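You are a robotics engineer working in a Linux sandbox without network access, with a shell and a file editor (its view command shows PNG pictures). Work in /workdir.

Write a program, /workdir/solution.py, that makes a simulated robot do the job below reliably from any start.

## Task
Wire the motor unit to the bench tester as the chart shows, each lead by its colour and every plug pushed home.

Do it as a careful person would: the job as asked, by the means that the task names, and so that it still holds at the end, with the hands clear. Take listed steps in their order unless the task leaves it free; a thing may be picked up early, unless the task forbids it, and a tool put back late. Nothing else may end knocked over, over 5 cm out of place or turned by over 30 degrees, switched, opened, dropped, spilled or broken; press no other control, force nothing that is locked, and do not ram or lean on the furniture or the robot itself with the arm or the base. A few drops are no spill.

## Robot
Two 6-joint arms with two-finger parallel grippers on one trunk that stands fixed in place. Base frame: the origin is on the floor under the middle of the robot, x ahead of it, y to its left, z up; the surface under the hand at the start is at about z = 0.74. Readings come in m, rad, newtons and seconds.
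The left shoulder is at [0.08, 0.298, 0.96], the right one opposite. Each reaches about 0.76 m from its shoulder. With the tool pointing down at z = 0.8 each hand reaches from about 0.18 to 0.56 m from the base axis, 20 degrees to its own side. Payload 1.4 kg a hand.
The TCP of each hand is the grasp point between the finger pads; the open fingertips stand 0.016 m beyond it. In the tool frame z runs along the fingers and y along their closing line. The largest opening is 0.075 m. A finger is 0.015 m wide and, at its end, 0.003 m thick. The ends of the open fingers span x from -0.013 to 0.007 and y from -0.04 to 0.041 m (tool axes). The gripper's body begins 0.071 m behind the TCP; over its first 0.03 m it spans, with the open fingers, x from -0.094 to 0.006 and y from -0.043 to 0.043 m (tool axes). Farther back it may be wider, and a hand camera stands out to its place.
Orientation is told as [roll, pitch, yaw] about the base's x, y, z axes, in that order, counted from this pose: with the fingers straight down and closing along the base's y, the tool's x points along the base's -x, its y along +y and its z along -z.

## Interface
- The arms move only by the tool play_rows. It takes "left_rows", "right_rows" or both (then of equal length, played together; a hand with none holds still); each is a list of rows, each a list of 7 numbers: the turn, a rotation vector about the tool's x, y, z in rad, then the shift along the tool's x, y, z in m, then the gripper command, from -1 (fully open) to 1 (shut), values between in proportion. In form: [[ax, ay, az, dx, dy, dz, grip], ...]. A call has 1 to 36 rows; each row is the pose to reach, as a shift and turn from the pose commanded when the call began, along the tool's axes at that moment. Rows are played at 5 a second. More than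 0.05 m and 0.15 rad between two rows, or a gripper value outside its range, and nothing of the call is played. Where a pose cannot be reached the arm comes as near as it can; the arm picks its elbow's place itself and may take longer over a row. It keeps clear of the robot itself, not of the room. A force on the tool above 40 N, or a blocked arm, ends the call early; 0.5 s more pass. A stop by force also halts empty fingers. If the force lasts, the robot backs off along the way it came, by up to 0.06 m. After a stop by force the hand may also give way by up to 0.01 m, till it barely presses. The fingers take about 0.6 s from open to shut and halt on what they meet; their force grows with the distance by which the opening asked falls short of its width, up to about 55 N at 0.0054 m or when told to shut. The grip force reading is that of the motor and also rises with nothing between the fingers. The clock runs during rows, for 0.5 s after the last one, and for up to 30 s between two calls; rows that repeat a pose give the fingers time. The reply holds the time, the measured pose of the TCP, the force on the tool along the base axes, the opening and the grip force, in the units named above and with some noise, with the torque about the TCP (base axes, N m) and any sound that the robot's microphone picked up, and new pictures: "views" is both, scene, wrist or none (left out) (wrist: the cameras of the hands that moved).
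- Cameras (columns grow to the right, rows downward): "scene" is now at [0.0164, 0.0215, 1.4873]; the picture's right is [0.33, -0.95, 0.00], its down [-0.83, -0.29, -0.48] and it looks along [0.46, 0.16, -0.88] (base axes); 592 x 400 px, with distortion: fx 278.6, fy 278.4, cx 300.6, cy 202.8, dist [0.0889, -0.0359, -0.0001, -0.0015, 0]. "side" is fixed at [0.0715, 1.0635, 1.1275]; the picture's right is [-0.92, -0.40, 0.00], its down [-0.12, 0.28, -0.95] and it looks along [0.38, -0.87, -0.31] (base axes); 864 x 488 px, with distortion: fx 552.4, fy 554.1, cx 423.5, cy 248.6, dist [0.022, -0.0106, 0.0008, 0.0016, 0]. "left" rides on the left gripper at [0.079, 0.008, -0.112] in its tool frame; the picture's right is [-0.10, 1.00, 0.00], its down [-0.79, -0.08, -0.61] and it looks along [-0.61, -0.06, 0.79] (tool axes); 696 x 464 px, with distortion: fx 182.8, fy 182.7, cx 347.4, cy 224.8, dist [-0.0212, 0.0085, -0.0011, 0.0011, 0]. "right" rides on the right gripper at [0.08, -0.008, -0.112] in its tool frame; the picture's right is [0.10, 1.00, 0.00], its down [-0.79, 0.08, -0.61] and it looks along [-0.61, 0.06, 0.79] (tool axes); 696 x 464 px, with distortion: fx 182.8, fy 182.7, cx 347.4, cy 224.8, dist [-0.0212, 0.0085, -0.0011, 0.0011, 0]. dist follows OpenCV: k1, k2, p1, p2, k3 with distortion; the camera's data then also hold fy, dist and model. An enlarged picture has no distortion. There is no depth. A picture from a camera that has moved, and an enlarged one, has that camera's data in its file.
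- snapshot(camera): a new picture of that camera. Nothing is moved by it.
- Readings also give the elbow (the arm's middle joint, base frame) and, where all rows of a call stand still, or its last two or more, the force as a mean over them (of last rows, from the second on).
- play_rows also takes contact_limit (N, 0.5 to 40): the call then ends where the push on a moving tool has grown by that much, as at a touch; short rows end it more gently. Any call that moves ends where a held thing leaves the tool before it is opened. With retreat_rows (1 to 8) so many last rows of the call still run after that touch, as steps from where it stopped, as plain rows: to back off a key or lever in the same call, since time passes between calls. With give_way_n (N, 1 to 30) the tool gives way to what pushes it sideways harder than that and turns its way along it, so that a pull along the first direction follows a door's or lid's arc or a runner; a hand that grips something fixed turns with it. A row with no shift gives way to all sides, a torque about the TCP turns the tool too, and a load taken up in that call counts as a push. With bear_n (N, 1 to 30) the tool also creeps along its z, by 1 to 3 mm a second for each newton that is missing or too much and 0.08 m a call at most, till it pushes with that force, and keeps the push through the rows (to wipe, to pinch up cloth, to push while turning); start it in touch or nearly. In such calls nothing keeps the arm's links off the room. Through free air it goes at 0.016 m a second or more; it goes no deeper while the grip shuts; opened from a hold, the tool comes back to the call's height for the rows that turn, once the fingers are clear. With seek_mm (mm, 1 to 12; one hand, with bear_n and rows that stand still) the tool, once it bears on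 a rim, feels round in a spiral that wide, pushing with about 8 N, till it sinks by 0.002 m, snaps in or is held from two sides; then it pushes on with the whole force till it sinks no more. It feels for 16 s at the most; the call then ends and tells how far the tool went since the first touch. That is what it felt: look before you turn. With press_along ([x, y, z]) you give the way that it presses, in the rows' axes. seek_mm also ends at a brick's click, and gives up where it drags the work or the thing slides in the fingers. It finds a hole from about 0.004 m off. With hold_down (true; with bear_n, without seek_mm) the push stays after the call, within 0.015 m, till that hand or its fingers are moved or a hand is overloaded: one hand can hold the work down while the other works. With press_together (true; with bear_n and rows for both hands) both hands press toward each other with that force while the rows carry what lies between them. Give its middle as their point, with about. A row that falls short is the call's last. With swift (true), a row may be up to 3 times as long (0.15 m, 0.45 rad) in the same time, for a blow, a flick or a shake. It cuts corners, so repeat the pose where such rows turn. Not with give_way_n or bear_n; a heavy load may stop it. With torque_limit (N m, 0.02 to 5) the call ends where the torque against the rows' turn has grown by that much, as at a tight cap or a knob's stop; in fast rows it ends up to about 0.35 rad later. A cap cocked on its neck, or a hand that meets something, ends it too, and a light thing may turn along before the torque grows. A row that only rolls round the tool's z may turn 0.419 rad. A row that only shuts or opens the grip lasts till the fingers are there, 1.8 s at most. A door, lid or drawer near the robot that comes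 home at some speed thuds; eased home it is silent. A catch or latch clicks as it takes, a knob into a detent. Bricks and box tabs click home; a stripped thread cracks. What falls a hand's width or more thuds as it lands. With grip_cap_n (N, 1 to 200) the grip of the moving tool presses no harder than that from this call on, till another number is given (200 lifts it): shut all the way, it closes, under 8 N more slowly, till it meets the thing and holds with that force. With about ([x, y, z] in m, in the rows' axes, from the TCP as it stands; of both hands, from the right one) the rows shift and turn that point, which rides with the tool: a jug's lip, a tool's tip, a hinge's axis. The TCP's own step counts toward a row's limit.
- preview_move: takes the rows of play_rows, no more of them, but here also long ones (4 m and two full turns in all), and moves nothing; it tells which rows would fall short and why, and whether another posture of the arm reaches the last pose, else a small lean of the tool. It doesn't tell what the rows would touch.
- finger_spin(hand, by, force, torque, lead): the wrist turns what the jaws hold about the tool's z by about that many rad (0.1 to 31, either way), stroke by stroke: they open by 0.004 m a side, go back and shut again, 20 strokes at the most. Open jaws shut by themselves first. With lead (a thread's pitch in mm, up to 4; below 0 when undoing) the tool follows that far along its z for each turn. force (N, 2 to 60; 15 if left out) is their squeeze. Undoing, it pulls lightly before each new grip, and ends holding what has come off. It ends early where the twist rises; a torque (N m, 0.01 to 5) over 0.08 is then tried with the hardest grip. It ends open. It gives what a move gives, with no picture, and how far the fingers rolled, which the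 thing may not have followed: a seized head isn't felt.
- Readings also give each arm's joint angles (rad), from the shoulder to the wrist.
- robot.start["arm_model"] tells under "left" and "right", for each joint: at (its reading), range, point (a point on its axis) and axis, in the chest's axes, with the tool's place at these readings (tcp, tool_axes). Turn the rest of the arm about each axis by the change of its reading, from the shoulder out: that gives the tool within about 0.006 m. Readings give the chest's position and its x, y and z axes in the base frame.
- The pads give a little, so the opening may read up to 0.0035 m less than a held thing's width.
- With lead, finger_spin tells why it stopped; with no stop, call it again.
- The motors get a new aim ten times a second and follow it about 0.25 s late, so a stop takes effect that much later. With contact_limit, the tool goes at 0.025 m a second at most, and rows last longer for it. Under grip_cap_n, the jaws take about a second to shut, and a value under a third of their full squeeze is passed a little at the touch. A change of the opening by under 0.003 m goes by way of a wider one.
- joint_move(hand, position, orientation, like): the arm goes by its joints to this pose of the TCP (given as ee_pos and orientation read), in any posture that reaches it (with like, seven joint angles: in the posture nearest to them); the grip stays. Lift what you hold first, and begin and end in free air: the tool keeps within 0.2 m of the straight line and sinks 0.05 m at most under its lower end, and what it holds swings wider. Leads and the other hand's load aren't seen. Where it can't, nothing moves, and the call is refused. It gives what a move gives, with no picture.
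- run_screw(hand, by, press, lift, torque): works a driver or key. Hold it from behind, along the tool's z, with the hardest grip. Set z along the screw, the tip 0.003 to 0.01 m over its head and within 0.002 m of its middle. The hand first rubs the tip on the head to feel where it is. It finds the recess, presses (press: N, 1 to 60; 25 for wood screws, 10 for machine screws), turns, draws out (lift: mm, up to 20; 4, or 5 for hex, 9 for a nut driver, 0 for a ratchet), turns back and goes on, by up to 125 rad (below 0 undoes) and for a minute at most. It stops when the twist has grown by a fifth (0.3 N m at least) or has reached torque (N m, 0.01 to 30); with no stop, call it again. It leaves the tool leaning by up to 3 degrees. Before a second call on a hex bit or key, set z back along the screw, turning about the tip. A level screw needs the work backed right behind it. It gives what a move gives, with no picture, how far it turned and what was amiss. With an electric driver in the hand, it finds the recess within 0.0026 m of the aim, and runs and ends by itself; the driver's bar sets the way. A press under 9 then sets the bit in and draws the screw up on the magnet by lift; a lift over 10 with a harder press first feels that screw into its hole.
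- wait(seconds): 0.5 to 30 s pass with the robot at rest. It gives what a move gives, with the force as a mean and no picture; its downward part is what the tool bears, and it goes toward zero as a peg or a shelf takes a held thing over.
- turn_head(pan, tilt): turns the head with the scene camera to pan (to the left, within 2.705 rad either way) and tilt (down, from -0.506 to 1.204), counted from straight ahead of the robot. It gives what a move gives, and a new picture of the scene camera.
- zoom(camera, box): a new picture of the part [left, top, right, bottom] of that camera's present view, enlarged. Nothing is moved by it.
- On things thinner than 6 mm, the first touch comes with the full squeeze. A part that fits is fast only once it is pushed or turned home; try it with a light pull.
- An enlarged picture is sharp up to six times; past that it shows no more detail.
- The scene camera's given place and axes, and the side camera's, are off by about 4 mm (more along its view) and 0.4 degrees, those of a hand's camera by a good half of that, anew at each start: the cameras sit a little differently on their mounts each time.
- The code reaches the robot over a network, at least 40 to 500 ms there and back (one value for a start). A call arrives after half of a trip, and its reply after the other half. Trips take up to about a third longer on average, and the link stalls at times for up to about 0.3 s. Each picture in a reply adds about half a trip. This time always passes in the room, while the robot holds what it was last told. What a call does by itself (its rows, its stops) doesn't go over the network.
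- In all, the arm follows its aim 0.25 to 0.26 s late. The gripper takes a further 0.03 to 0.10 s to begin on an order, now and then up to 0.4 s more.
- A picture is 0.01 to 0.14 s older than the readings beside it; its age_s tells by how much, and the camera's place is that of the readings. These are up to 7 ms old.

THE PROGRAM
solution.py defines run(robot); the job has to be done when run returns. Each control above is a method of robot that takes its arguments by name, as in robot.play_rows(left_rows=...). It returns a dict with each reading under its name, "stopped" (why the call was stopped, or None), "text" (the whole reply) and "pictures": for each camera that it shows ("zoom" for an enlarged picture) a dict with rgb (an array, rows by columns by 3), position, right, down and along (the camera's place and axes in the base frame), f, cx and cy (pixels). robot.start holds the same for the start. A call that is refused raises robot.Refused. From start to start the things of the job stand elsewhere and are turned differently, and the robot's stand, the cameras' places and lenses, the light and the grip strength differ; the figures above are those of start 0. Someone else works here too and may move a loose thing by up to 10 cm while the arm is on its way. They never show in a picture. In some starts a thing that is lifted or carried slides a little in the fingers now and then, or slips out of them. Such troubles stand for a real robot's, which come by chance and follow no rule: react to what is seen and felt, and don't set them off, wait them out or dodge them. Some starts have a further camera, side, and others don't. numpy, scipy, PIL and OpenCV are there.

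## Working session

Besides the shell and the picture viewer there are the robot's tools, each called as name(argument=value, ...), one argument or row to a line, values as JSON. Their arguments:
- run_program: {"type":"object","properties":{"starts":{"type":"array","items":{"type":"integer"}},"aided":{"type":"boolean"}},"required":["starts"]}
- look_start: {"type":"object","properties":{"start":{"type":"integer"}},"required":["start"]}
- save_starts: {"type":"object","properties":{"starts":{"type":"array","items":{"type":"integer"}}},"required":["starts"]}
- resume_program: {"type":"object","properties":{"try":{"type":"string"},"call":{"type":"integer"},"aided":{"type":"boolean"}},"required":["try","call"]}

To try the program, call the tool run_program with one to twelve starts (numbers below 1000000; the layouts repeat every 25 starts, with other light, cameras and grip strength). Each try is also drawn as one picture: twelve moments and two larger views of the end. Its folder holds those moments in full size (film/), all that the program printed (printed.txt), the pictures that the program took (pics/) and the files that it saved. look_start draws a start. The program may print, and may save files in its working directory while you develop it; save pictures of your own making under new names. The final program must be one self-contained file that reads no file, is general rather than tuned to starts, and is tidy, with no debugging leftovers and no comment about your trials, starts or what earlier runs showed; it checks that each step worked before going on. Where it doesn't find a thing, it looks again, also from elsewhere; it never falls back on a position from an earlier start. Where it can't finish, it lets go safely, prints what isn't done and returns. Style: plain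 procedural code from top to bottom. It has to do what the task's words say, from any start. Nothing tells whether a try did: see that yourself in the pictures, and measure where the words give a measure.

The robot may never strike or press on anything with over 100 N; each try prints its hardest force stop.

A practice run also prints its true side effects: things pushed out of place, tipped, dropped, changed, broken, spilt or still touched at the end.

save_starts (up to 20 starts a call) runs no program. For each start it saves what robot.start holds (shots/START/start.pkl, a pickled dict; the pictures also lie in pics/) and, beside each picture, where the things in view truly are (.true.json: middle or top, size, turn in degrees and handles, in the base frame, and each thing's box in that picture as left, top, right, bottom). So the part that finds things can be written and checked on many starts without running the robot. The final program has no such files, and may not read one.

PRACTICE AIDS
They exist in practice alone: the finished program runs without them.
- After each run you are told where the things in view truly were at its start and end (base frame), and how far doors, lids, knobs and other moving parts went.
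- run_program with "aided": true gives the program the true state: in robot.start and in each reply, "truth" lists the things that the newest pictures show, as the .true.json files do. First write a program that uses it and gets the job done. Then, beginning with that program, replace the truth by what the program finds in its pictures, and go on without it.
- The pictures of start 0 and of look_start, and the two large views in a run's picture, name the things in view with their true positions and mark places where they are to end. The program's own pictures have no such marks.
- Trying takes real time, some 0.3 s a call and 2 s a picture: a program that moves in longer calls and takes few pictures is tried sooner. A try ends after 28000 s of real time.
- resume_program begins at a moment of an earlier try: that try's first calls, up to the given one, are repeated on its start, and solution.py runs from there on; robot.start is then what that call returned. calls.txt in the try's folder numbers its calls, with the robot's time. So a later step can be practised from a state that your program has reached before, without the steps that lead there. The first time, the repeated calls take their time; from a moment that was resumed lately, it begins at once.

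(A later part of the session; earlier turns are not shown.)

```bash
cd /workdir && sed -n 1,520p solution.py
```

```text
"""Wire the motor unit to the bench tester as the chart shows.

The head camera reads the chart and finds the sockets and the plugs. Each plug is picked up by
its barrel, lined up with its socket in the hand camera and pushed in until it snaps home.
Lengths are in m, angles in rad, and places in the base frame unless told otherwise.
"""
from contextlib import suppress
from itertools import product

import cv2
import numpy as np
from scipy.optimize import least_squares
from scipy.spatial.transform import Rotation

UP = np.array([0.0, 0.0, 1.0])
SIDE = {'left': 1, 'right': -1}
HUES = {'red': 0, 'yellow': 44, 'green': 138, 'blue': 222}
HUE_LIMITS = {'red': (16, 0.45), 'yellow': (14, 0.54), 'green': (35, 0.34), 'blue': (25, 0.42)}
# Against the pale bench, a plug's colour fades out this many pixels short of its edge.
EDGE_INSET = 0.5

# A plug: outlines as (place along the axis from the barrel's middle, radius); the pin leads.
BARREL = [(0.014, 0.0069), (0.0134, 0.0075), (-0.0125, 0.0075), (-0.014, 0.0063)]
SLEEVE = [(-0.014, 0.0041), (-0.023, 0.0029)]
PLUG_RADIUS = 0.0075
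CABLE_RADIUS = 0.0025
PIN_TIP = 0.023
PIN_LENGTH = 0.009
LEAD_SPAN = 0.68
# Where else a plug may be, as (along, across, up, pitch) from where it is expected.
OTHER_GUESSES = [(0, 0, 0, 0.25), (0, 0, 0, -0.25), (0, 0, 0.005, 0), (0, 0, -0.005, 0), (-0.008, 0, 0, 0),
                 (0, 0.005, 0, 0), (0, -0.005, 0, 0)]

# The bench and the two boxes. A face's frame has x into the box, y to the left and z up.
TABLE_Z = 0.74
OPEN_GROUND_X = 0.35
SOCKET_Z = 0.782
SOCKET_PITCH = 0.048
SOCKET_Y = SOCKET_PITCH * np.array([1.5, 0.5, -0.5, -1.5])
RING_PROUD = 0.0004
BOX_HALF_WIDTH = 0.105
BOX_DEPTH = 0.11
BOX_HEIGHT = {'motor unit': 0.088, 'tester': 0.112}

# The picture kept of a face: its extent (y, y, z, z), pixel size and the half size of a patch.
FACE_SPAN = (-0.100, 0.100, -0.034, 0.040)
FACE_PIXEL = 0.0004
PATCH = 14

# The hand. It leans forward by TILT, so that a plug taken from the table lies level in it.
TILT = np.radians(43)
OPEN, EASED, SHUT = 0.18, 0.3, 1.0
FINGER_REACH = 0.016
FINGERTIP = np.array([(0.0055, 0, 0.0145), (-0.0125, 0, 0.0145), (0.0055, 0.0077, -0.0125), (0.0055, 0.0028, 0.0148)])
HAND_EDGES = [[(0.006, 0.019, 0.016), (-0.006, 0.019, 0.016), (-0.058, 0.032, -0.0385), (-0.094, 0.043, -0.049),
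               (-0.094, 0.043, -0.1), (0.006, 0.043, -0.1), (0.006, 0.043, -0.055), (0.006, 0.019, 0.016)],
              [(-0.094, 0.0, -0.055), (-0.094, 0.043, -0.055), (-0.06, 0.043, -0.055), (0.006, 0.043, -0.055),
               (0.006, 0.0, -0.055), (0.006, 0.0, -0.1), (0.006, 0.043, -0.1)],
              [(0.006, 0.015, -0.13), (0.065, 0.02, -0.095), (0.1, 0.02, -0.12)]]
HAND_POINTS = np.concatenate([np.linspace(a, b, 8) * [1, side, 1] for edge in HAND_EDGES
                              for a, b in zip(edge, edge[1:]) for side in (-1, 1)])
# A grasp: the hand's twist against the plug, its tilt, and its place along and aside of the plug.
PLUGGING_TURNS = [(twist, TILT) for twist in np.radians([0, 8, -8, 16, -16, 24, -24, 32, -32])]
CABLE_TURNS = [(twist + flip, tilt) for twist in (0.0, 0.4, -0.4, 0.8, -0.8) for tilt in (0.3, 0.0, TILT, -0.3)
               for flip in (0.0, np.pi)]
BARREL_TURNS = [(twist, tilt) for twist, tilt in CABLE_TURNS if abs(np.sin(twist)) < 0.5]
SQUARE_GRASP = (0.0, TILT, 0.001, 0.0)
JOINTS = [0, 1, 3, 4, 5, 6]
JOINT_STIFFNESS = np.array([250.0, 280.0, 250.0, 11.0, 11.0, 8.0])
HEAD_POSES = [(0.15, 0.95), (0.5, 0.9), (-0.25, 0.9), (0.15, 0.65)]


# ---------------------------------------------------------------- geometry

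def unit(v):
    return v / np.linalg.norm(v, axis=-1, keepdims=True)


def turn(rotvec):
    return Rotation.from_rotvec(rotvec).as_matrix()


def turn_between(start, end):
    """The rotation vector, in base axes, that takes one set of axes to another."""
    return Rotation.from_matrix(end @ start.T).as_rotvec()


def direction(yaw, pitch=0.0):
    return np.array([np.cos(yaw) * np.cos(pitch), np.sin(yaw) * np.cos(pitch), np.sin(pitch)])


def heading(axis):
    return np.arctan2(axis[1], axis[0])


def frame_along(axis):
    left = unit(np.cross(UP, axis))
    return np.column_stack([axis, left, np.cross(axis, left)])


def tool_axes(roll, pitch, yaw):
    return Rotation.from_euler('xyz', [roll, pitch, yaw]).as_matrix() @ np.diag([-1.0, 1.0, -1.0])


def face_points(face, yz):
    origin, axes = face
    return origin + np.asarray(yz) @ axes[:, 1:].T


def socket_place(face, socket):
    return face_points(face, [SOCKET_Y[socket], 0.0])


# ---------------------------------------------------------------- pictures

def project(pic, points):
    points = np.asarray(points) - pic['position']
    depth = np.maximum(points @ pic['along'], 1e-3)
    x, y = points @ pic['right'] / depth, points @ pic['down'] / depth
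    return np.stack([pic['f'] * x + pic['cx'], pic.get('fy', pic['f']) * y + pic['cy']], -1)


def rays(pic, pixels):
    pixels = np.asarray(pixels, float)
    x = (pixels[..., :1] - pic['cx']) / pic['f']
    y = (pixels[..., 1:] - pic['cy']) / pic.get('fy', pic['f'])
    return unit(x * pic['right'] + y * pic['down'] + pic['along'])


def at_height(pic, pixels, z):
    ray = rays(pic, pixels)
    return pic['position'] + ray * (z - pic['position'][2]) / np.minimum(ray[..., 2:], -0.02)


def pixels_per_metre(pic, points):
    return pic['f'] / np.maximum((points - pic['position']) @ pic['along'], 0.02)


def sample(image, pixels):
    """The image's values at a table of pixel places."""
    return cv2.remap(image, np.ascontiguousarray(pixels, np.float32), None, cv2.INTER_LINEAR,
                     borderMode=cv2.BORDER_REPLICATE)


def blur(image, sigma):
    return cv2.GaussianBlur(image.astype(np.float32), (0, 0), sigma)


def grey(pic):
    return pic['rgb'].astype(np.float32).mean(2)


def colour_mask(pic, colour, strictness=1.0):
    """Pixels of that colour, once the camera's cast is taken off by the picture's pale parts."""
    rgb = blur(pic['rgb'], 0.8) + 1
    some = rgb[::4, ::4].reshape(-1, 3)
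    pale = np.vstack([some[(some.min(1) > 0.75 * some.max(1)) & (some.min(1) > 50)], np.ones(3)])
    white = np.median(pale / pale.mean(1, keepdims=True), 0).astype(np.float32)
    hue, saturation, value = cv2.split(cv2.cvtColor(rgb / white, cv2.COLOR_RGB2HSV))
    spread, least = HUE_LIMITS[colour]
    near = np.abs((hue - HUES[colour] + 180) % 360 - 180) < spread
    return (near & (saturation > strictness * least) & (value * saturation > 14)).astype(np.uint8)


def tint(pic, colour):
    """How far each pixel leans from grey toward the colour; a white sheen leaves it unchanged."""
    red, green, blue = cv2.split(blur(pic['rgb'], 0.7))
    lean = (red - (green + blue) / 2 + 0.866j * (green - blue)) * np.exp(-1j * np.radians(HUES[colour]))
    return np.maximum(lean.real - 0.7 * np.abs(lean.imag), 0).astype(np.float32)


def peak(scores):
    """The place (column, row) of the highest score, between the pixels, and that score."""
    row, col = np.unravel_index(scores.argmax(), scores.shape)
    if not (0 < row < scores.shape[0] - 1 and 0 < col < scores.shape[1] - 1):
        return np.array([col, row], float), 0.0
    shift = [vertex(*scores[row, col - 1:col + 2]), vertex(*scores[row - 1:row + 2, col])]
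    return np.array([col, row]) + shift, float(scores[row, col])


def vertex(before, middle, after):
    return np.clip((before - after) / (2 * np.minimum(before - 2 * middle + after, -1e-9)), -1, 1)


def rows_of_four(points, tolerance):
    """Index lists of four points in a line with even steps, to within that part of a step."""
    rows = []
    for first in range(len(points)):
        for last in range(len(points)):
            step = (points[last] - points[first]) / 3
            misses = np.linalg.norm(points[:, None] - points[first] - np.arange(4)[:, None] * step, axis=2)
            if misses.min(0).max() < tolerance * np.linalg.norm(step):
                rows.append(misses.argmin(0))
    return rows


# ---------------------------------------------------------------- seeing plugs

def outline(pic, centre, axis, profile):
    """Sides (start, run, outward normal) of the outline of a round part in the picture."""
    angles = np.linspace(0, 2 * np.pi, 48, endpoint=False)
    circle = np.column_stack([np.cos(angles), np.sin(angles)]) @ frame_along(axis)[:, 1:].T
    pixels = project(pic, np.concatenate([centre + s * axis + r * circle for s, r in profile]))
    corners = pixels[cv2.convexHull(pixels.astype(np.float32), returnPoints=False)[:, 0]]
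    runs = np.roll(corners, -1, 0) - corners
    keep = np.linalg.norm(runs, axis=1) > 1e-3
    return corners[keep], runs[keep], unit(runs[keep])[:, ::-1] * [1, -1]


def beyond(sides, pixels):
    """How far pixels lie outside an outline."""
    corners, _, normals = sides
    return (pixels @ normals.T - np.sum(normals * corners, 1)).max(1)


def along_outline(sides, count):
    corners, runs, normals = sides
    lengths = np.linalg.norm(runs, axis=1)
    starts = np.cumsum(lengths) - lengths
    places = (np.arange(count) + 0.5) / count * lengths.sum()
    k = np.searchsorted(starts, places) - 1
    return corners[k] + runs[k] * ((places - starts[k]) / lengths[k])[:, None], normals[k]


def colour_edges(tinted, pixels, normals, reach):
    """From each pixel, the nearby place along its normal where the colour ends."""
    steps = np.arange(-reach - 3, reach + 3.01, 0.5)
    values = sample(tinted, pixels[:, None] + steps[:, None] * normals[:, None])
    fall = values[:, 5:-7] - values[:, 7:-5]
    ends = np.clip(1 - values[:, 12:] / (values[:, 1:-11] + 1) - 0.3, 0, 1)
    score = fall * ends
    best, rows = np.clip(score.argmax(1), 1, score.shape[1] - 2), np.arange(len(pixels))
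    shift = steps[best + 6] + 0.5 * vertex(fall[rows, best - 1], fall[rows, best], fall[rows, best + 1])
    return (pixels + shift[:, None] * normals)[score[rows, best] > 1.2]


def fit_plug(pic, colour, centre, axis, doubt, held=False):
    """Fit the plug's shape to the picture, from a guess that is good to about `doubt`
    (along, across, up, yaw, pitch). Gives centre, axis and the part of the outline that fits."""
    tinted, frame = tint(pic, colour), frame_along(axis)
    radius = PLUG_RADIUS * pixels_per_metre(pic, centre)
    x, nudges = np.zeros(5), np.diag([2e-5] * 3 + [5e-4] * 2)

    def placed(x):
        return centre + frame @ x[:3], frame @ direction(x[3], x[4])

    def misses(x):
        return np.concatenate([beyond(outline(pic, *placed(x), BARREL), rim) + (0 if held else EDGE_INSET),
                               beyond(outline(pic, *placed(x), SLEEVE), collar)])

    def residuals(x):
        miss = misses(x) / max(0.7, reach / 4)
        return np.concatenate([0.4 * np.sign(miss) * np.sqrt(np.log1p(miss ** 2)), x / doubt])

    def slopes(x):
        here = residuals(x)
        return np.column_stack([(residuals(x + nudge) - here) / nudge.sum() for nudge in nudges])

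    for part in (0.6, 0.35, 0.15, 0.07):
        reach = max(2, round(part * radius))
        middle, forward = placed(x)
        pixels, normals = along_outline(outline(pic, middle, forward, BARREL), 120)
        if held:
            # The fingers hide the upper flanks.
            rear, above = project(pic, middle - 0.0125 * forward + [0 * UP, 0.001 * UP])
            clear = ((pixels - rear) @ (above - rear) < 0) | (normals @ unit(above - rear) > 0.7)
            pixels, normals = pixels[clear], normals[clear]
        rim, wanted = colour_edges(tinted, pixels, normals, reach), len(pixels)
        if len(rim) < 20:
            return centre, axis, 0.0
        pixels, normals = along_outline(outline(pic, middle, forward, SLEEVE), 40)
        on_barrel = beyond(outline(pic, middle, forward, BARREL), pixels) < -0.25 * radius
        collar = np.empty((0, 2))
        if on_barrel.any() and forward @ unit(middle - pic['position']) > 0.5:
            collar = colour_edges(tinted, pixels[on_barrel], -normals[on_barrel], reach)
        x = least_squares(residuals, x, slopes, x_scale=nudges.sum(1), max_nfev=12).x
    fitting = np.abs(misses(x)[:len(rim)]) < max(0.8, 0.025 * radius)
    return *placed(x), fitting.sum() / wanted


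def refit_plug(pic, colour, centre, axis, doubt, held=False):
    """Like fit_plug, but where the guess fits badly the plug is also sought round about it."""
    fits, frame = [fit_plug(pic, colour, centre, axis, doubt, held)], frame_along(axis)
    if fits[0][2] < 0.65:
        fits += [fit_plug(pic, colour, centre + frame @ move, frame @ direction(0, slope),
                          np.multiply(doubt, [2, 1, 2, 1, 2]), held) for *move, slope in OTHER_GUESSES]
    return max(fits, key=lambda each: each[2] + 0.12 * (each is fits[0]))


def likeliest_axis(pic, coloured, centre):
    """The level axis that best explains a coloured blob as a barrel with its dark sleeve and
    its cable behind it, and a score for that."""
    frames = np.array([frame_along(direction(yaw)) for yaw in np.radians(np.arange(0, 360, 10))])
    body = [[s, t, 0] for s in (-0.011, 0.011) for t in (-0.005, 0.005)]
    flanks = [[s, t, 0] for s in (-0.008, 0.008) for t in (-0.013, 0.013)]
    sleeve = [[-s, 0, 0.001] for s in (0.017, 0.019, 0.021)]
    cable = [[-s, 0, 0] for s in (0.026, 0.029, 0.032)]

    def seen(image, spots):
        return sample(image, project(pic, centre + np.array(spots) @ frames.transpose(0, 2, 1))).mean(1)

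    light = blur(pic['rgb'].max(2), 1.0)
    dark = np.clip(1 - seen(light, sleeve) / (seen(light, body) + 1), 0, 1)
    score = seen(coloured, body) - seen(coloured, flanks) + dark + 0.5 * seen(coloured, cable)
    return frames[score.argmax(), :, 0], score.max()


def lying_plugs(pic, colour, doubt_up):
    """The plugs of that colour that lie on the table in the picture, as (centre, axis)."""
    height, width = pic['rgb'].shape[:2]
    pixels = np.stack(np.meshgrid(np.arange(width), np.arange(height)), -1)
    scale = pixels_per_metre(pic, at_height(pic, pixels, TABLE_Z + PLUG_RADIUS))
    plugs, blobs_taken = [], []
    # The last pass bridges a cable that hangs across the plug.
    for strictness, gap in ((0.7, 3), (1.0, 3), (0.45, 3), (0.7, int(0.004 * np.median(scale)) * 2 + 1)):
        mask = cv2.morphologyEx(colour_mask(pic, colour, strictness), cv2.MORPH_CLOSE, np.ones((gap, gap)))
        thick = (cv2.distanceTransform(mask, cv2.DIST_L2, 5) > 0.0043 * scale) & (scale > 500)
        _, _, blobs, middles = cv2.connectedComponentsWithStats(thick.astype(np.uint8))
        for blob, middle in list(zip(blobs, middles))[1:30]:
            place = at_height(pic, middle, TABLE_Z + PLUG_RADIUS)
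            size = 0.018 * pixels_per_metre(pic, place)
            if (blob[2:4].max() > 3 * size or min(*middle, *([width, height] - middle)) < size
                    or any(np.linalg.norm(middle - taken) < size for taken in blobs_taken)):
                continue
            axis, score = likeliest_axis(pic, blur(mask, 1.0), place)
            if score > 1.0:
                centre, axis, fit = fit_plug(pic, colour, place, axis, [0.01, 0.01, doubt_up, 0.4, 0.08])
                if DEBUG > 1: print('   cand', colour, strictness, centre, np.degrees(heading(axis)).round(), 'fit', round(fit, 2), 'score', score)
                if fit > 0.52:
                    plugs.append((centre, axis))
                    blobs_taken.append(middle)
    return plugs


def lying_cable(pic, colour, middle, reach):
    """Stretches of the cable of that colour within reach of a place, each told like a plug."""
    rows, cols = np.nonzero(colour_mask(pic, colour, 0.85))
    points = at_height(pic, np.column_stack([cols, rows]), TABLE_Z + CABLE_RADIUS)[:, :2]
    points, stretches = points[np.linalg.norm(points - middle[:2], axis=1) < reach], []
    for seed in 0.012 * np.unique(np.round(points / 0.012), axis=0):
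        near = points[np.linalg.norm(points - seed, axis=1) < 0.015]
        if len(near) > 20:
            spread, axes = np.linalg.eigh(np.cov(near.T))
            if spread[0] < CABLE_RADIUS ** 2 and spread[1] > 0.0065 ** 2:
                stretches.append((np.append(near.mean(0), TABLE_Z + PLUG_RADIUS), np.append(axes[:, 1], 0)))
    return stretches


# ---------------------------------------------------------------- seeing the chart and the boxes

def read_chart(pic):
    """The colours of the chart's upper and lower row of dots, from left to right, or None."""
    dots, colours = [], []
    for colour in HUES:
        mask = np.pad(colour_mask(pic, colour)[2:-2, 2:-2], 2)
        depth = blur(cv2.distanceTransform(mask, cv2.DIST_L2, 5), 0.8)
        for _ in range(8):
            place, radius = peak(depth)
            if radius < 0.0035 * pic['f'] / 1.1:
                break
            cv2.circle(depth, tuple(int(v) for v in place.round()), int(3 * radius), 0, -1)
            dots.append(place)
            colours.append(colour)
    dots, rows = np.array(dots), []
    for row in rows_of_four(dots, 0.12):
        run = dots[row[3]] - dots[row[0]]
        if len({colours[k] for k in row}) == 4 and run[0] > max(2 * abs(run[1]), 0.08 * pic['f']):
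            rows.append(row)
    if len(rows) != 2:
        return None
    upper, lower = sorted(rows, key=lambda row: dots[row, 1].mean())
    return [colours[k] for k in upper], [colours[k] for k in lower]


def socket_rows(pic):
    """Each row of four sockets in a head picture, as four places from left to right."""
    light, size = grey(pic), 0.002 * pic['f']
    dip = blur(light, 2 * size) - blur(light, 0.6 * size)
    rows, cols = np.nonzero((dip == cv2.dilate(dip, np.ones((5, 5)))) & (dip > 2))
    if len(rows) < 4:
        return []
    places = at_height(pic, np.column_stack([cols, rows]), SOCKET_Z)
    angles = np.linspace(0, 2 * np.pi, 16, endpoint=False)
    circle = np.column_stack([0 * angles, np.cos(angles), np.sin(angles)])
    ring, hole = (sample(blur(light, 0.6), project(pic, places[:, None] + r * circle)) for r in (0.0062, 0.001))
    score = (ring.mean(1) - hole.mean(1)) / (ring.std(1) + 0.05 * ring.mean(1) + 1e-6)
    places = places[score > 3.2]
    found = []
    for row in rows_of_four(places, 0.05):
        step = (places[row[0]] - places[row[3]]) / 3
        if abs(np.linalg.norm(step) / SOCKET_PITCH - 1) < 0.1 and step[1] > 0.8 * SOCKET_PITCH:
            found.append(places[row])
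    return found


def face_grid(span, step):
    return np.stack(np.meshgrid(np.arange(span[1], span[0] - step / 2, -step),
                                np.arange(span[3], span[2] - step / 2, -step)), -1)


def face_view(pic, face, span, step):
    """A part of the face as it would look from straight ahead."""
    return sample(grey(pic), project(pic, face_points(face, face_grid(span, step))))


def face_of_sockets(pic, sockets):
    """The face on which four sockets lie; each hole is centred by its symmetry."""
    for _ in range(3):
        axes = frame_along(unit(np.cross(sockets[0] - sockets[3], UP)))
        centred = []
        for place in sockets:
            view = face_view(pic, (place, axes), (-0.011, 0.011, -0.011, 0.011), 2e-4)
            mirrored = view[::-1, ::-1][12:-12, 12:-12].copy()
            half = len(mirrored) // 2
            disc = cv2.circle(np.zeros_like(mirrored), (half, half), half, 1, -1)
            shift = peak(cv2.matchTemplate(view, mirrored, cv2.TM_CCOEFF_NORMED, mask=disc))[0] - 12
            centred.append(face_points((place, axes), -shift * 1e-4))
        sockets = at_height(pic, project(pic, centred), SOCKET_Z)
    scale = 3 * SOCKET_PITCH / np.linalg.norm(sockets[0] - sockets[3])
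    return pic['position'] + scale * (sockets.mean(0) - pic['position']), axes


def learn_box(pic, sockets):
    """Keep a box's face and its marked spots, so that a hand camera can find its place by them."""
    face = face_of_sockets(pic, sockets)
    view = face_view(pic, face, FACE_SPAN, FACE_PIXEL)
    image = np.log(blur(view, 1.0) + 8)
    marked = np.pad(cv2.cornerMinEigenVal(image, 2 * PATCH - 3, 3)[PATCH:-PATCH, PATCH:-PATCH], PATCH)
    spots, faintest = [], 0.03 * marked.max()
    while marked.max() > faintest:
        row, col = np.unravel_index(marked.argmax(), marked.shape)
        spots.append((col, row))
        cv2.circle(marked, (int(col), int(row)), 12, 0, -1)
    spots = np.array(spots)
    drawn = face_grid(FACE_SPAN, FACE_PIXEL)[spots[:, 1], spots[:, 0]]
    # The print lies a little behind the sockets' rings, which shifts it in a slanting view.
    slant = (face_points(face, drawn) - pic['position']) @ face[1]
    printed = np.hypot(np.abs(drawn[:, :1] - SOCKET_Y).min(1), drawn[:, 1]) > 0.015
    true = drawn + RING_PROUD * printed[:, None] * slant[:, 1:] / slant[:, :1]
    rings = np.median(sample(grey(pic), project(pic, [[socket_place(face, k) + 0.007 * UP for k in range(4)]])))
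    return {'face': face, 'image': image, 'spots': spots, 'drawn': drawn, 'true': true,
            'shade': np.median(view) / rings}


def spot_scores(pic, box, face, reach, stride=1):
    """For each spot of the box, how well it matches at each shift within reach."""
    span = np.array(FACE_SPAN) + reach * FACE_PIXEL * np.array([-1, 1, -1, 1])
    view = cv2.GaussianBlur(face_view(pic, face, span, FACE_PIXEL), (0, 0), 0.5, sigmaY=1.2)
    view, scores = np.log(blur(view, 1.0) + 8), []
    for col, row in box['spots'] - PATCH:
        wide, size = 2 * (PATCH + reach) + 1, 2 * PATCH + 1
        area = view[row:row + wide:stride, col:col + wide:stride].copy()
        patch = box['image'][row:row + size:stride, col:col + size:stride].copy()
        scores.append(cv2.matchTemplate(area, patch, cv2.TM_CCOEFF_NORMED))
    return scores


def see_face(pic, box, guess):
    """Where the box's face is according to this hand picture, or None if it isn't recognised."""
    eye = pic['position']
    votes = sum(cv2.dilate(np.clip(scores - 0.6, 0, 1) ** 2, np.ones((7, 7)))
                for scores in spot_scores(pic, box, guess, 100, 2))
    face = face_points(guess, (100 - 2 * peak(blur(votes, 2))[0]) * FACE_PIXEL), guess[1]

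    def moved(x):
        return eye + turn(x[3:]) @ (face[0] - eye) + x[:3], turn(x[3:]) @ face[1]

    def misses(x):
        origin, axes = moved(x)
        hits = eye + sights * ((origin - eye) @ axes[:, 0] / (sights @ axes[:, 0]))[:, None]
        return (hits - origin) @ axes[:, 1:] - box['true'][matched]

    def residuals(x):
        miss, (origin, axes) = misses(x) / softness, moved(x)
        size = np.linalg.norm(miss, axis=1, keepdims=True) + 1e-9
        return np.concatenate([(miss * np.sqrt(np.log1p(size ** 2)) / size).ravel(),
                               turn_between(guess[1], axes) / 0.1, (origin - guess[0]) / 0.03])

    for reach, softness in ((24, 2e-3), (14, 1e-3), (8, 4e-4), (4, 2e-4), (3, 2e-4)):
        shifts, scores = map(np.array, zip(*map(peak, spot_scores(pic, box, face, reach))))
        matched = scores > 0.82
        if matched.sum() < 12:
            return None
        sights = unit(face_points(face, (box['drawn'] - (shifts - reach) * FACE_PIXEL)[matched]) - eye)
        x = least_squares(residuals, np.zeros(6), x_scale=[1e-3] * 3 + [1e-2] * 3, max_nfev=30).x
        agreeing = np.sum(np.linalg.norm(misses(x), axis=1) < 4e-4)
        face = moved(x)
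    if DEBUG: print('      face', agreeing, 'of', matched.sum(), len(matched))
    return face if agreeing >= 20 else None


# ---------------------------------------------------------------- moving and looking

def begin(robot):
    """All that is known about the robot and the job; every step is handed this."""
    start = robot.start
    bot = {'robot': robot, 'now': start, 'heard': '', 'head': None, 'views': dict(start['pictures']),
           'arms': start['arm_model'], 'aim': {}, 'grip': {}, 'mount': {}, 'mount_error': {'scene': np.zeros(3)},
           'parked': {}, 'boxes': {}, 'jobs': []}
    for hand in SIDE:
        place, axes = bot['aim'][hand] = pose(bot, hand)
        view = bot['views'][hand]
        bot['mount'][hand] = np.array([view['position'] - place, view['right'], view['down'], view['along']]) @ axes
        bot['mount_error'][hand], bot['grip'][hand], bot['parked'][hand] = np.zeros(3), OPEN, False
    return bot


def order(bot, control, **arguments):
    reply = getattr(bot['robot'], control)(**arguments)
    if 'left_ee_pos' in reply:
        bot['now'] = reply
    bot['heard'] += ''.join(line for line in reply['text'].split('\n') if line.startswith('heard'))
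    return reply


def pose(bot, hand):
    return np.array(bot['now'][hand + '_ee_pos']), tool_axes(*bot['now'][hand + '_orientation'])


def row_to(bot, hand, place, axes):
```

```bash
cd /workdir && sed -n 520,900p solution.py
```

```text
def row_to(bot, hand, place, axes):
    start, start_axes = bot['aim'][hand]
    row = [*turn_between(start_axes, axes) @ start_axes, *(place - start) @ start_axes, bot['grip'][hand]]
    return [float(value) for value in row]


def travel(bot, hand, poses, step=0.02, **limits):
    """Move the hand straight from pose to pose, by `step` a row. False if it didn't get there."""
    path = [bot['aim'][hand]]
    for place, axes in poses:
        start, start_axes = path[-1]
        swing = turn_between(start_axes, axes)
        count = int(max(np.linalg.norm(place - start) / step, np.linalg.norm(swing) / min(0.14, 25 * step))) + 1
        path += [(start + part * (place - start), turn(part * swing) @ start_axes)
                 for part in np.arange(1, count + 1) / count]
    path = path[1:] + path[-1:]
    bot['parked'][hand] = False
    for first in range(0, len(path), 36):
        piece = path[first:first + 36]
        reply = order(bot, 'play_rows', **{hand + '_rows': [row_to(bot, hand, *each) for each in piece]}, **limits)
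        if reply['stopped'] or 'out of reach' in reply['text']:
            bot['aim'][hand] = pose(bot, hand)
            return False
        bot['aim'][hand] = piece[-1]
    return True


def steer(bot, hand, place, axes):
    """The aim that should bring the hand to a pose, given how far the soft joints trail now."""
    (aim, aim_axes), (now, now_axes) = bot['aim'][hand], pose(bot, hand)
    return aim + place - now, axes @ now_axes.T @ aim_axes


def set_grip(bot, hand, grip):
    bot['grip'][hand] = grip
    reply = order(bot, 'play_rows', **{hand + '_rows': [row_to(bot, hand, *bot['aim'][hand])] * 3})
    if reply['stopped']:
        bot['aim'][hand] = pose(bot, hand)


def holds_barrel(bot, hand):
    return 0.0105 < bot['now'][hand + '_grip_width'] < 0.017


def in_reach(bot, hand, poses):
    reply = order(bot, 'preview_move', **{hand + '_rows': [row_to(bot, hand, *each) for each in poses]})
    return 'short' not in reply['text']


def raised(bot, hand, rise, lean=0.2):
    """The hand's pose that much higher, on a way that leans from the boxes or from the robot."""
    place, axes = bot['aim'][hand]
    return place + [np.clip(OPEN_GROUND_X - place[0], -lean * rise, lean * rise), 0, rise], axes


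def park(bot, hand):
    """Take the empty hand up and out to its side, clear of the head's view."""
    place, orientation = np.array([0.12, 0.62 * SIDE[hand], 1.05]), [0.0, -0.3, 1.3 * SIDE[hand]]
    for lean in (0.2, 0.5, 1.0):
        if bot['parked'][hand]:
            return
        bot['grip'][hand] = OPEN
        way = [raised(bot, hand, max(0.0, 0.93 - bot['aim'][hand][0][2]), lean), (place, tool_axes(*orientation))]
        bot['parked'][hand] = travel(bot, hand, way, 0.04)
        if not bot['parked'][hand] and pose(bot, hand)[0][2] > 0.91:
            with suppress(bot['robot'].Refused):
                reply = order(bot, 'joint_move', hand=hand, position=place.tolist(), orientation=orientation)
                bot['aim'][hand], bot['parked'][hand] = pose(bot, hand), not reply['stopped']


def arm_chain(arm, angles):
    """The tool's pose and each joint's axis and pivot, in the chest's axes."""
    axes, offset, spindles, pivots = np.eye(3), np.zeros(3), [], []
    for joint in JOINTS:
        spindle, pivot = unit(np.array(arm['axis'][joint])), np.array(arm['point'][joint])
        spindles.append(axes @ spindle)
        pivots.append(axes @ pivot + offset)
        swing = turn(spindle * (angles[joint] - arm['at'][joint]))
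        axes, offset = axes @ swing, offset + axes @ (pivot - swing @ pivot)
    return axes @ arm['tcp'] + offset, axes @ np.array(arm['tool_axes']).T, np.array(spindles), np.array(pivots)


def leaning(bot, hand, aim, force, point):
    """The aim at which the soft joints press with that force at a point of the tool, and not aside."""
    angles = np.array(bot['now'][hand + '_joint angles'])
    place, axes, spindles, pivots = arm_chain(bot['arms'][hand], angles)
    angles[JOINTS] += np.cross(spindles, place + axes @ point - pivots) @ force / JOINT_STIFFNESS
    bent, bent_axes, _, _ = arm_chain(bot['arms'][hand], angles)
    return aim[0] + bent - place, bent_axes @ axes.T @ aim[1]


def face_head(bot, head_pose):
    if bot['head'] != head_pose:
        bot['views']['scene'] = order(bot, 'turn_head', pan=head_pose[0], tilt=head_pose[1])['pictures']['scene']
        bot['head'] = head_pose


def look(bot, camera, point, span):
    """An enlarged picture that shows about `span` across at the point."""
    view, axes = dict(bot['views'][camera]), np.eye(3)
    if camera in SIDE:
        place, axes = pose(bot, camera)
        offset, view['right'], view['down'], view['along'] = bot['mount'][camera] @ axes.T
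        view['position'] = place + offset
    size = np.array(view['rgb'].shape[1::-1])
    half = size / 2 * np.clip(span * pixels_per_metre(view, point) / size[0], 1 / 6, 0.9)
    middle = np.clip(project(view, point), half, size - half)
    box = [int(edge) for edge in np.concatenate([middle - half, middle + half])]
    pic = order(bot, 'zoom', camera=camera, box=box)['pictures']['zoom']
    return dict(pic, position=pic['position'] - axes @ bot['mount_error'][camera])


def fingertips_off(bot, hand, pic):
    """How far from their true place the open fingertips seem to be in the picture; zero if not seen."""
    (place, axes), opening = pose(bot, hand), bot['now'][hand + '_grip_width']
    light, tips = np.log(blur(pic['rgb'].max(2), 0.7) + 8), []
    for side in (-1, 1):
        corners = project(pic, place + (FINGERTIP + [0, opening / 2, 0]) * [1, side, 1] @ axes.T)
        half = int(0.007 * pixels_per_metre(pic, place + axes @ FINGERTIP[0]))
        drawn = np.full((2 * half + 1, 2 * half + 1), 255, np.uint8)
        cv2.fillPoly(drawn, [np.int32(16 * (corners - corners[0] + half))], 0, cv2.LINE_AA, 4)
        wedge = blur(drawn, 0.7) - blur(drawn, 6)
        tips.append(peak(cv2.matchTemplate(light - blur(light, 6), wedge, cv2.TM_CCOEFF_NORMED))[0] + half)
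    sights = rays(pic, tips)
    sights /= (sights @ (sights.mean(0) @ axes * [1, 0, 1] @ axes.T))[:, None]
    across = sights[1] - sights[0]
    if across @ axes[:, 1] <= 0.9995 * np.linalg.norm(across):
        return np.zeros(3)
    off = pic['position'] + sights.mean(0) * opening / np.linalg.norm(across) - place - axes @ FINGERTIP[0]
    return off if np.linalg.norm(off) < 0.01 else np.zeros(3)


# ---------------------------------------------------------------- what the head finds

def find_boxes(bot):
    """Find both rows of sockets; the dark box is the motor unit, the pale one the tester."""
    for head_pose in HEAD_POSES:
        face_head(bot, head_pose)
        for y in (0.38, -0.12, 0.13, 0.63, -0.37):
            for sockets in socket_rows(look(bot, 'scene', np.array([0.5, y, SOCKET_Z]), 0.6)):
                if any(np.linalg.norm(box['face'][0] - sockets.mean(0)) < 0.1 for box in bot['boxes'].values()):
                    continue
                pic = look(bot, 'scene', sockets.mean(0), 0.3)
                for close in socket_rows(pic)[:1]:
                    box = learn_box(pic, close)
                    name = 'motor unit' if box['shade'] < 0.75 else 'tester'
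                    bot['boxes'][name] = dict(box, height=BOX_HEIGHT[name], by_hand={})
                    if DEBUG: print(name, box['face'][0], np.degrees(heading(box['face'][1][:, 0])), box['shade'], len(box['spots']))
            if len(bot['boxes']) == 2:
                level_head(bot)
                return True
    return False


def level_head(bot):
    """Correct the head camera's height by the height at which it sees the sockets."""
    bot['mount_error']['scene'] = (between_boxes(bot)[2] - SOCKET_Z) * UP
    for box in bot['boxes'].values():
        box['face'] = box['face'][0] - bot['mount_error']['scene'], box['face'][1]


def between_boxes(bot):
    return np.mean([box['face'][0] for box in bot['boxes'].values()], 0)


def find_chart(bot):
    for head_pose in HEAD_POSES:
        face_head(bot, head_pose)
        for y, span in ((-0.05, 0.7), (-0.05, 0.45), (0.35, 0.7), (-0.45, 0.7)):
            rows = read_chart(look(bot, 'scene', between_boxes(bot) + [0.25, y, 0.11], span))
            if rows:
                return rows
    return None


def list_jobs(bot, motor_colours, tester_colours):
    """One job for each socket. Each box is filled from its inner end outward, so that no plug
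    has to be carried across a cable that already hangs from it."""
    motor_is_left = bot['boxes']['motor unit']['face'][0][1] > bot['boxes']['tester']['face'][0][1]
    for name, colours in (('motor unit', motor_colours), ('tester', tester_colours)):
        hand = 'left' if motor_is_left == (name == 'motor unit') else 'right'
        for socket in ((3, 2, 1, 0) if hand == 'left' else (0, 1, 2, 3)):
            box = bot['boxes'][name]
            bot['jobs'].append({'name': name, 'box': box, 'socket': socket, 'colour': colours[socket], 'hand': hand,
                                'state': 'out', 'held': None, 'tries': 0, 'failed': [],
                                'near': box['face'][0] + [-0.12, 0.14 * SIDE[hand], -0.035]})


def other_end(bot, job):
    return next(each for each in bot['jobs'] if each['colour'] == job['colour'] and each is not job)


def plugs_by_head(bot, pic, colour):
    """Loose plugs only: those in a socket seem to lie behind the face."""
    return [plug for plug in lying_plugs(pic, colour, 0.001) if plug[0][0] < between_boxes(bot)[0] + 0.12
            and all(box_distance(box, plug[0][None]) > 0.004 for box in bot['boxes'].values())]


def find_plug(bot, job):
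    """The job's plug and the head picture that shows it, or None: near where it was, else anywhere."""
    middle, side = between_boxes(bot), SIDE[job['hand']]
    other_is_in = other_end(bot, job)['state'] != 'out'
    for head_pose in HEAD_POSES[:3]:
        face_head(bot, head_pose)
        spots = [(job['near'], 0.5)] + [(middle + [-0.12, y * side, -0.035], 0.65) for y in (0.35, 0.05, 0.6, -0.3)]
        for spot, span in spots:
            pic = look(bot, 'scene', spot, span)
            plugs = [plug for plug in plugs_by_head(bot, pic, job['colour'])
                     if other_is_in or (plug[0][1] - middle[1]) * side > -0.05]
            if plugs:
                plug = max(plugs, key=lambda plug: plug[0][1] * side)
                job['near'] = plug[0]
                return plug, with_others(pic, job['colour'])
    return None


def with_others(pic, colour):
    """The picture with a mask of the leads of all other colours."""
    return dict(pic, others=sum(colour_mask(pic, other) for other in HUES if other != colour).astype(np.float32))


def clutter(pic, plug):
    """How much of the ground that the fingers need is covered by other leads."""
    ground = np.stack(np.meshgrid(np.linspace(-0.022, 0.016, 20), np.linspace(-0.02, 0.02, 21), [0.0]), -1)[:, :, 0]
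    return sample(pic['others'], project(pic, plug[0] - 0.004 * UP + ground @ frame_along(plug[1]).T)).mean()


def check_sockets(bot):
    """Set each job to 'home', 'proud' or 'out' by what the head sees."""
    face_head(bot, HEAD_POSES[0])
    for name, box in bot['boxes'].items():
        face, inward = box['face'], box['face'][1][:, 0]
        pic = look(bot, 'scene', face[0] - 0.015 * inward, 0.3)
        for job in (job for job in bot['jobs'] if job['name'] == name):
            seat = socket_place(face, job['socket']) - (PIN_TIP - PIN_LENGTH) * inward
            centre, axis, fit = fit_plug(pic, job['colour'], seat, inward, [0.005, 0.002, 0.0003, 0.05, 0.03])
            off = (centre - seat) @ face[1]
            is_in = fit > 0.4 and abs(off[1]) < 0.003 and axis @ inward > 0.97
            job['state'] = 'out' if not is_in else 'home' if off[0] > -0.002 else 'proud'
            job['seen'] = centre, axis
            if DEBUG: print('check', name, job['colour'], job['state'], (off * 1000).round(1), round(fit, 2))


# ---------------------------------------------------------------- taking a plug

def block_distance(points, low, high):
    return np.linalg.norm(np.maximum(np.maximum(low - points, points - high), 0), axis=1).min()


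def box_distance(box, points, face=None):
    origin, axes = face or box['face']
    return block_distance((points - origin) @ axes, np.array([0, -BOX_HALF_WIDTH, -0.1]),
                          np.array([BOX_DEPTH, BOX_HALF_WIDTH, TABLE_Z + box['height'] - SOCKET_Z]))


def clearance(bot, place, axes):
    """How far a hand at that pose stays from the boxes and from the plugs that are in."""
    points = place + HAND_POINTS @ axes.T
    gaps = [box_distance(box, points) for box in bot['boxes'].values()]
    for job in bot['jobs']:
        if job['state'] != 'out':
            face = job['box']['face']
            gaps.append(block_distance((points - socket_place(face, job['socket'])) @ face[1],
                                       np.array([-0.04, -0.008, -0.008]), np.array([0, 0.008, 0.008])))
    return min(gaps)


def grasp_pose(plug, grasp, above=0.0):
    """The hand's pose with the fingertips beside the plug or its cable, just clear of the table."""
    (centre, axis), (twist, tilt, along, aside) = plug, grasp
    yaw = heading(axis) + twist
    rise = FINGER_REACH * np.cos(tilt) + max(0.006 * np.sin(tilt), -0.012 * np.sin(tilt)) - PLUG_RADIUS + 0.0007
    back = FINGER_REACH * np.sin(tilt) + 0.27 * tilt * above
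    place = centre + turn(heading(axis) * UP) @ [along, aside, rise + above] - back * direction(yaw)
    slope = np.clip(np.arcsin(axis[2]), -0.1, 0.07) * np.cos(twist)
    return place, tool_axes(0, -tilt - slope, yaw)


def barrel_grasps(pic, plug, turns):
    """Grasps on the barrel. Beside another lead they are set off, so that a finger comes down between the two."""
    left = frame_along(plug[1])[:, 1]
    aside = min((0.0, 0.008, -0.008), key=lambda off: clutter(pic, (plug[0] + off * left, plug[1])) + 3 * abs(off))
    return [(twist, tilt, 0.001, aside) for twist, tilt in turns]


def cable_grasps(pic, colour, plug):
    """A list of grasps for each stretch of the plug's cable, the free and near stretches first."""
    stretches = [each for each in lying_cable(pic, colour, plug[0], 0.15) if np.linalg.norm(each[0] - plug[0]) > 0.036]
    stretches.sort(key=lambda each: np.linalg.norm(each[0] - plug[0]) + clutter(pic, each))
    lists = []
    for centre, axis in stretches[::2]:
        bend = (heading(axis) - heading(plug[1]) + np.pi / 2) % np.pi - np.pi / 2
        place = (centre - plug[0]) @ turn(heading(plug[1]) * UP)
        # A tilted fingertip meets the table a little short of where it would meet a barrel.
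        lists.append([(bend + twist, tilt, *(place + 0.007 * tilt * direction(bend + twist))[:2])
                      for twist, tilt in CABLE_TURNS])
    return lists


def clear_grasps(bot, plug, grasps):
    """The grasps that don't point backward and keep the hand off the boxes, those with room to spare first."""
    grasps = [grasp for grasp in grasps if np.cos(heading(plug[1]) + grasp[0]) > -0.6]
    gaps = [min(clearance(bot, *grasp_pose(plug, grasp, above)) for above in (0.0, 0.03, 0.06)) for grasp in grasps]
    if DEBUG and min(gaps, default=1) < 0.015: print('  gaps', (np.array(gaps) * 1000).round())
    return [grasp for gap, grasp in sorted(zip(gaps, grasps), key=lambda each: each[0] < 0.012) if gap > 0.006]


def can_reach(bot, hand, plug, grasp):
    """Whether the hand can go down to the plug in that grasp, with some turn and shift to spare."""
    way = [grasp_pose(plug, grasp, 0.18)]
    for twist, outward in product((0.05, -0.05), (0.006, -0.006)):
        moved = plug[0] + outward * direction(heading(plug[0] - [0, 0.3 * SIDE[hand], 0])), turn(twist * UP) @ plug[1]
        way += [steer(bot, hand, *grasp_pose(moved, grasp, above)) for above in (0.075, 0.0, 0.075)]
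    return in_reach(bot, hand, way)


def hover(bot, hand, colour, plug, grasp):
    """Bring the open hand over the plug. Gives the plug as the hand camera sees it, or None."""
    bot['grip'][hand], high = OPEN, grasp_pose(plug, grasp, 0.18)
    travel(bot, hand, [high], 0.04)
    if np.linalg.norm(pose(bot, hand)[0] - high[0]) > 0.07 or not travel(bot, hand, [grasp_pose(plug, grasp, 0.075)]):
        return None
    pic = look(bot, hand, plug[0], 0.2)
    # The wrist's unknown bend makes the bench seem higher or lower than it is.
    for height in plug[0][2] + np.array([0, 0.015, -0.015, 0.03]):
        rise = (height - TABLE_Z - PLUG_RADIUS) * UP
        for centre, axis in lying_plugs(dict(pic, position=pic['position'] - rise), colour, 0.012):
            if DEBUG: print('  hover', ((centre + rise - plug[0]) * 1000).round(1), round(height - plug[0][2], 3))
            if np.linalg.norm(centre + rise - plug[0]) < 0.05 and axis @ plug[1] > 0.94:
                return centre + rise, axis
    if DEBUG: print('  hover []')
    return None


def approach(bot, hand, colour, plug, grasps):
    """Hover in the first grasp that is in reach of the plug, also where the hand camera then sees it.
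    Gives that grasp, None if there is none, and what hover gives."""
    for grasp in clear_grasps(bot, plug, grasps):
        if can_reach(bot, hand, plug, grasp):
            if DEBUG: print('  grasp is', hand, np.round(grasp, 3))
            plug = hover(bot, hand, colour, plug, grasp)
            if plug is None or can_reach(bot, hand, plug, grasp):
                return grasp, plug
    return None, None


def take_hold(bot, hand, colour, plug, grasp):
    """From the hover, bring the fingers round the barrel by the hand camera and shut them.
    Gives the plug's centre and axis in the tool's frame, or None if it isn't held."""
    if not travel(bot, hand, [steer(bot, hand, *grasp_pose(plug, grasp, 0.022))], 0.005, contact_limit=18):
        return None
    pic = look(bot, hand, plug[0], 0.08)
    error, free_force = fingertips_off(bot, hand, pic), bot['now'][hand + '_force'][2]
    bot['mount_error'][hand] += error @ pose(bot, hand)[1]
    if DEBUG: print('  tips', (error * 1000).round(1), (bot['mount_error'][hand] * 1000).round(1), 'aside' * (grasp[3] != 0))
    pic, plug = dict(pic, position=pic['position'] - error), (plug[0] - error, plug[1])
    stopped, leeway = False, np.array([0, grasp[3] / 2, 0])
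    for heights in ((0.018, 0.0), (0.0,), (0.0,), ()):
        *seen, fit = refit_plug(pic, colour, *plug, [0.005, 0.005, 0.005, 0.15, 0.06])
        centre, axis = plug = seen if fit > 0.35 else plug
        place, axes = pose(bot, hand)
        off = np.abs((grasp_pose(plug, grasp)[0] - place) @ frame_along(axis) - leeway) - np.abs(leeway)
        touching = stopped or bot['now'][hand + '_force'][2] > free_force + 4
        if DEBUG: print('  grasp', ((grasp_pose(plug, grasp)[0] - place) @ frame_along(axis) * 1000).round(1), np.degrees([heading(axis), np.arcsin(axis[2])]).round(1), 'fit', round(fit, 2), 'F', bot['now'][hand + '_force'])
        if fit <= 0.35 or touching or not heights or np.all(off < [0.004, 0.004, 0.0015]):
            break
        way_down = [steer(bot, hand, *grasp_pose(plug, grasp, above)) for above in heights]
        stopped = not travel(bot, hand, way_down, 0.003, contact_limit=14)
        pic = look(bot, hand, plug[0], 0.08)
    if np.any(off > [0.008, 0.007, 0.005]):
        return None
    set_grip(bot, hand, SHUT)
    # The pads bring the plug into the plane between them.
    held = {'hand': hand, 'centre': (centre - place) @ axes * [1, 0, 1], 'axis': unit(axis @ axes * [1, 0, 1])}
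    return held if holds_barrel(bot, hand) else None


def pinch_cable(bot, hand, colour, plug, grasp):
    """From the hover, set the fingertips on the table on both sides of the cable and shut them.
    Gives what take_hold gives; None also where the fingers have caught another lead."""
    for above in (0.022, 0.012):
```

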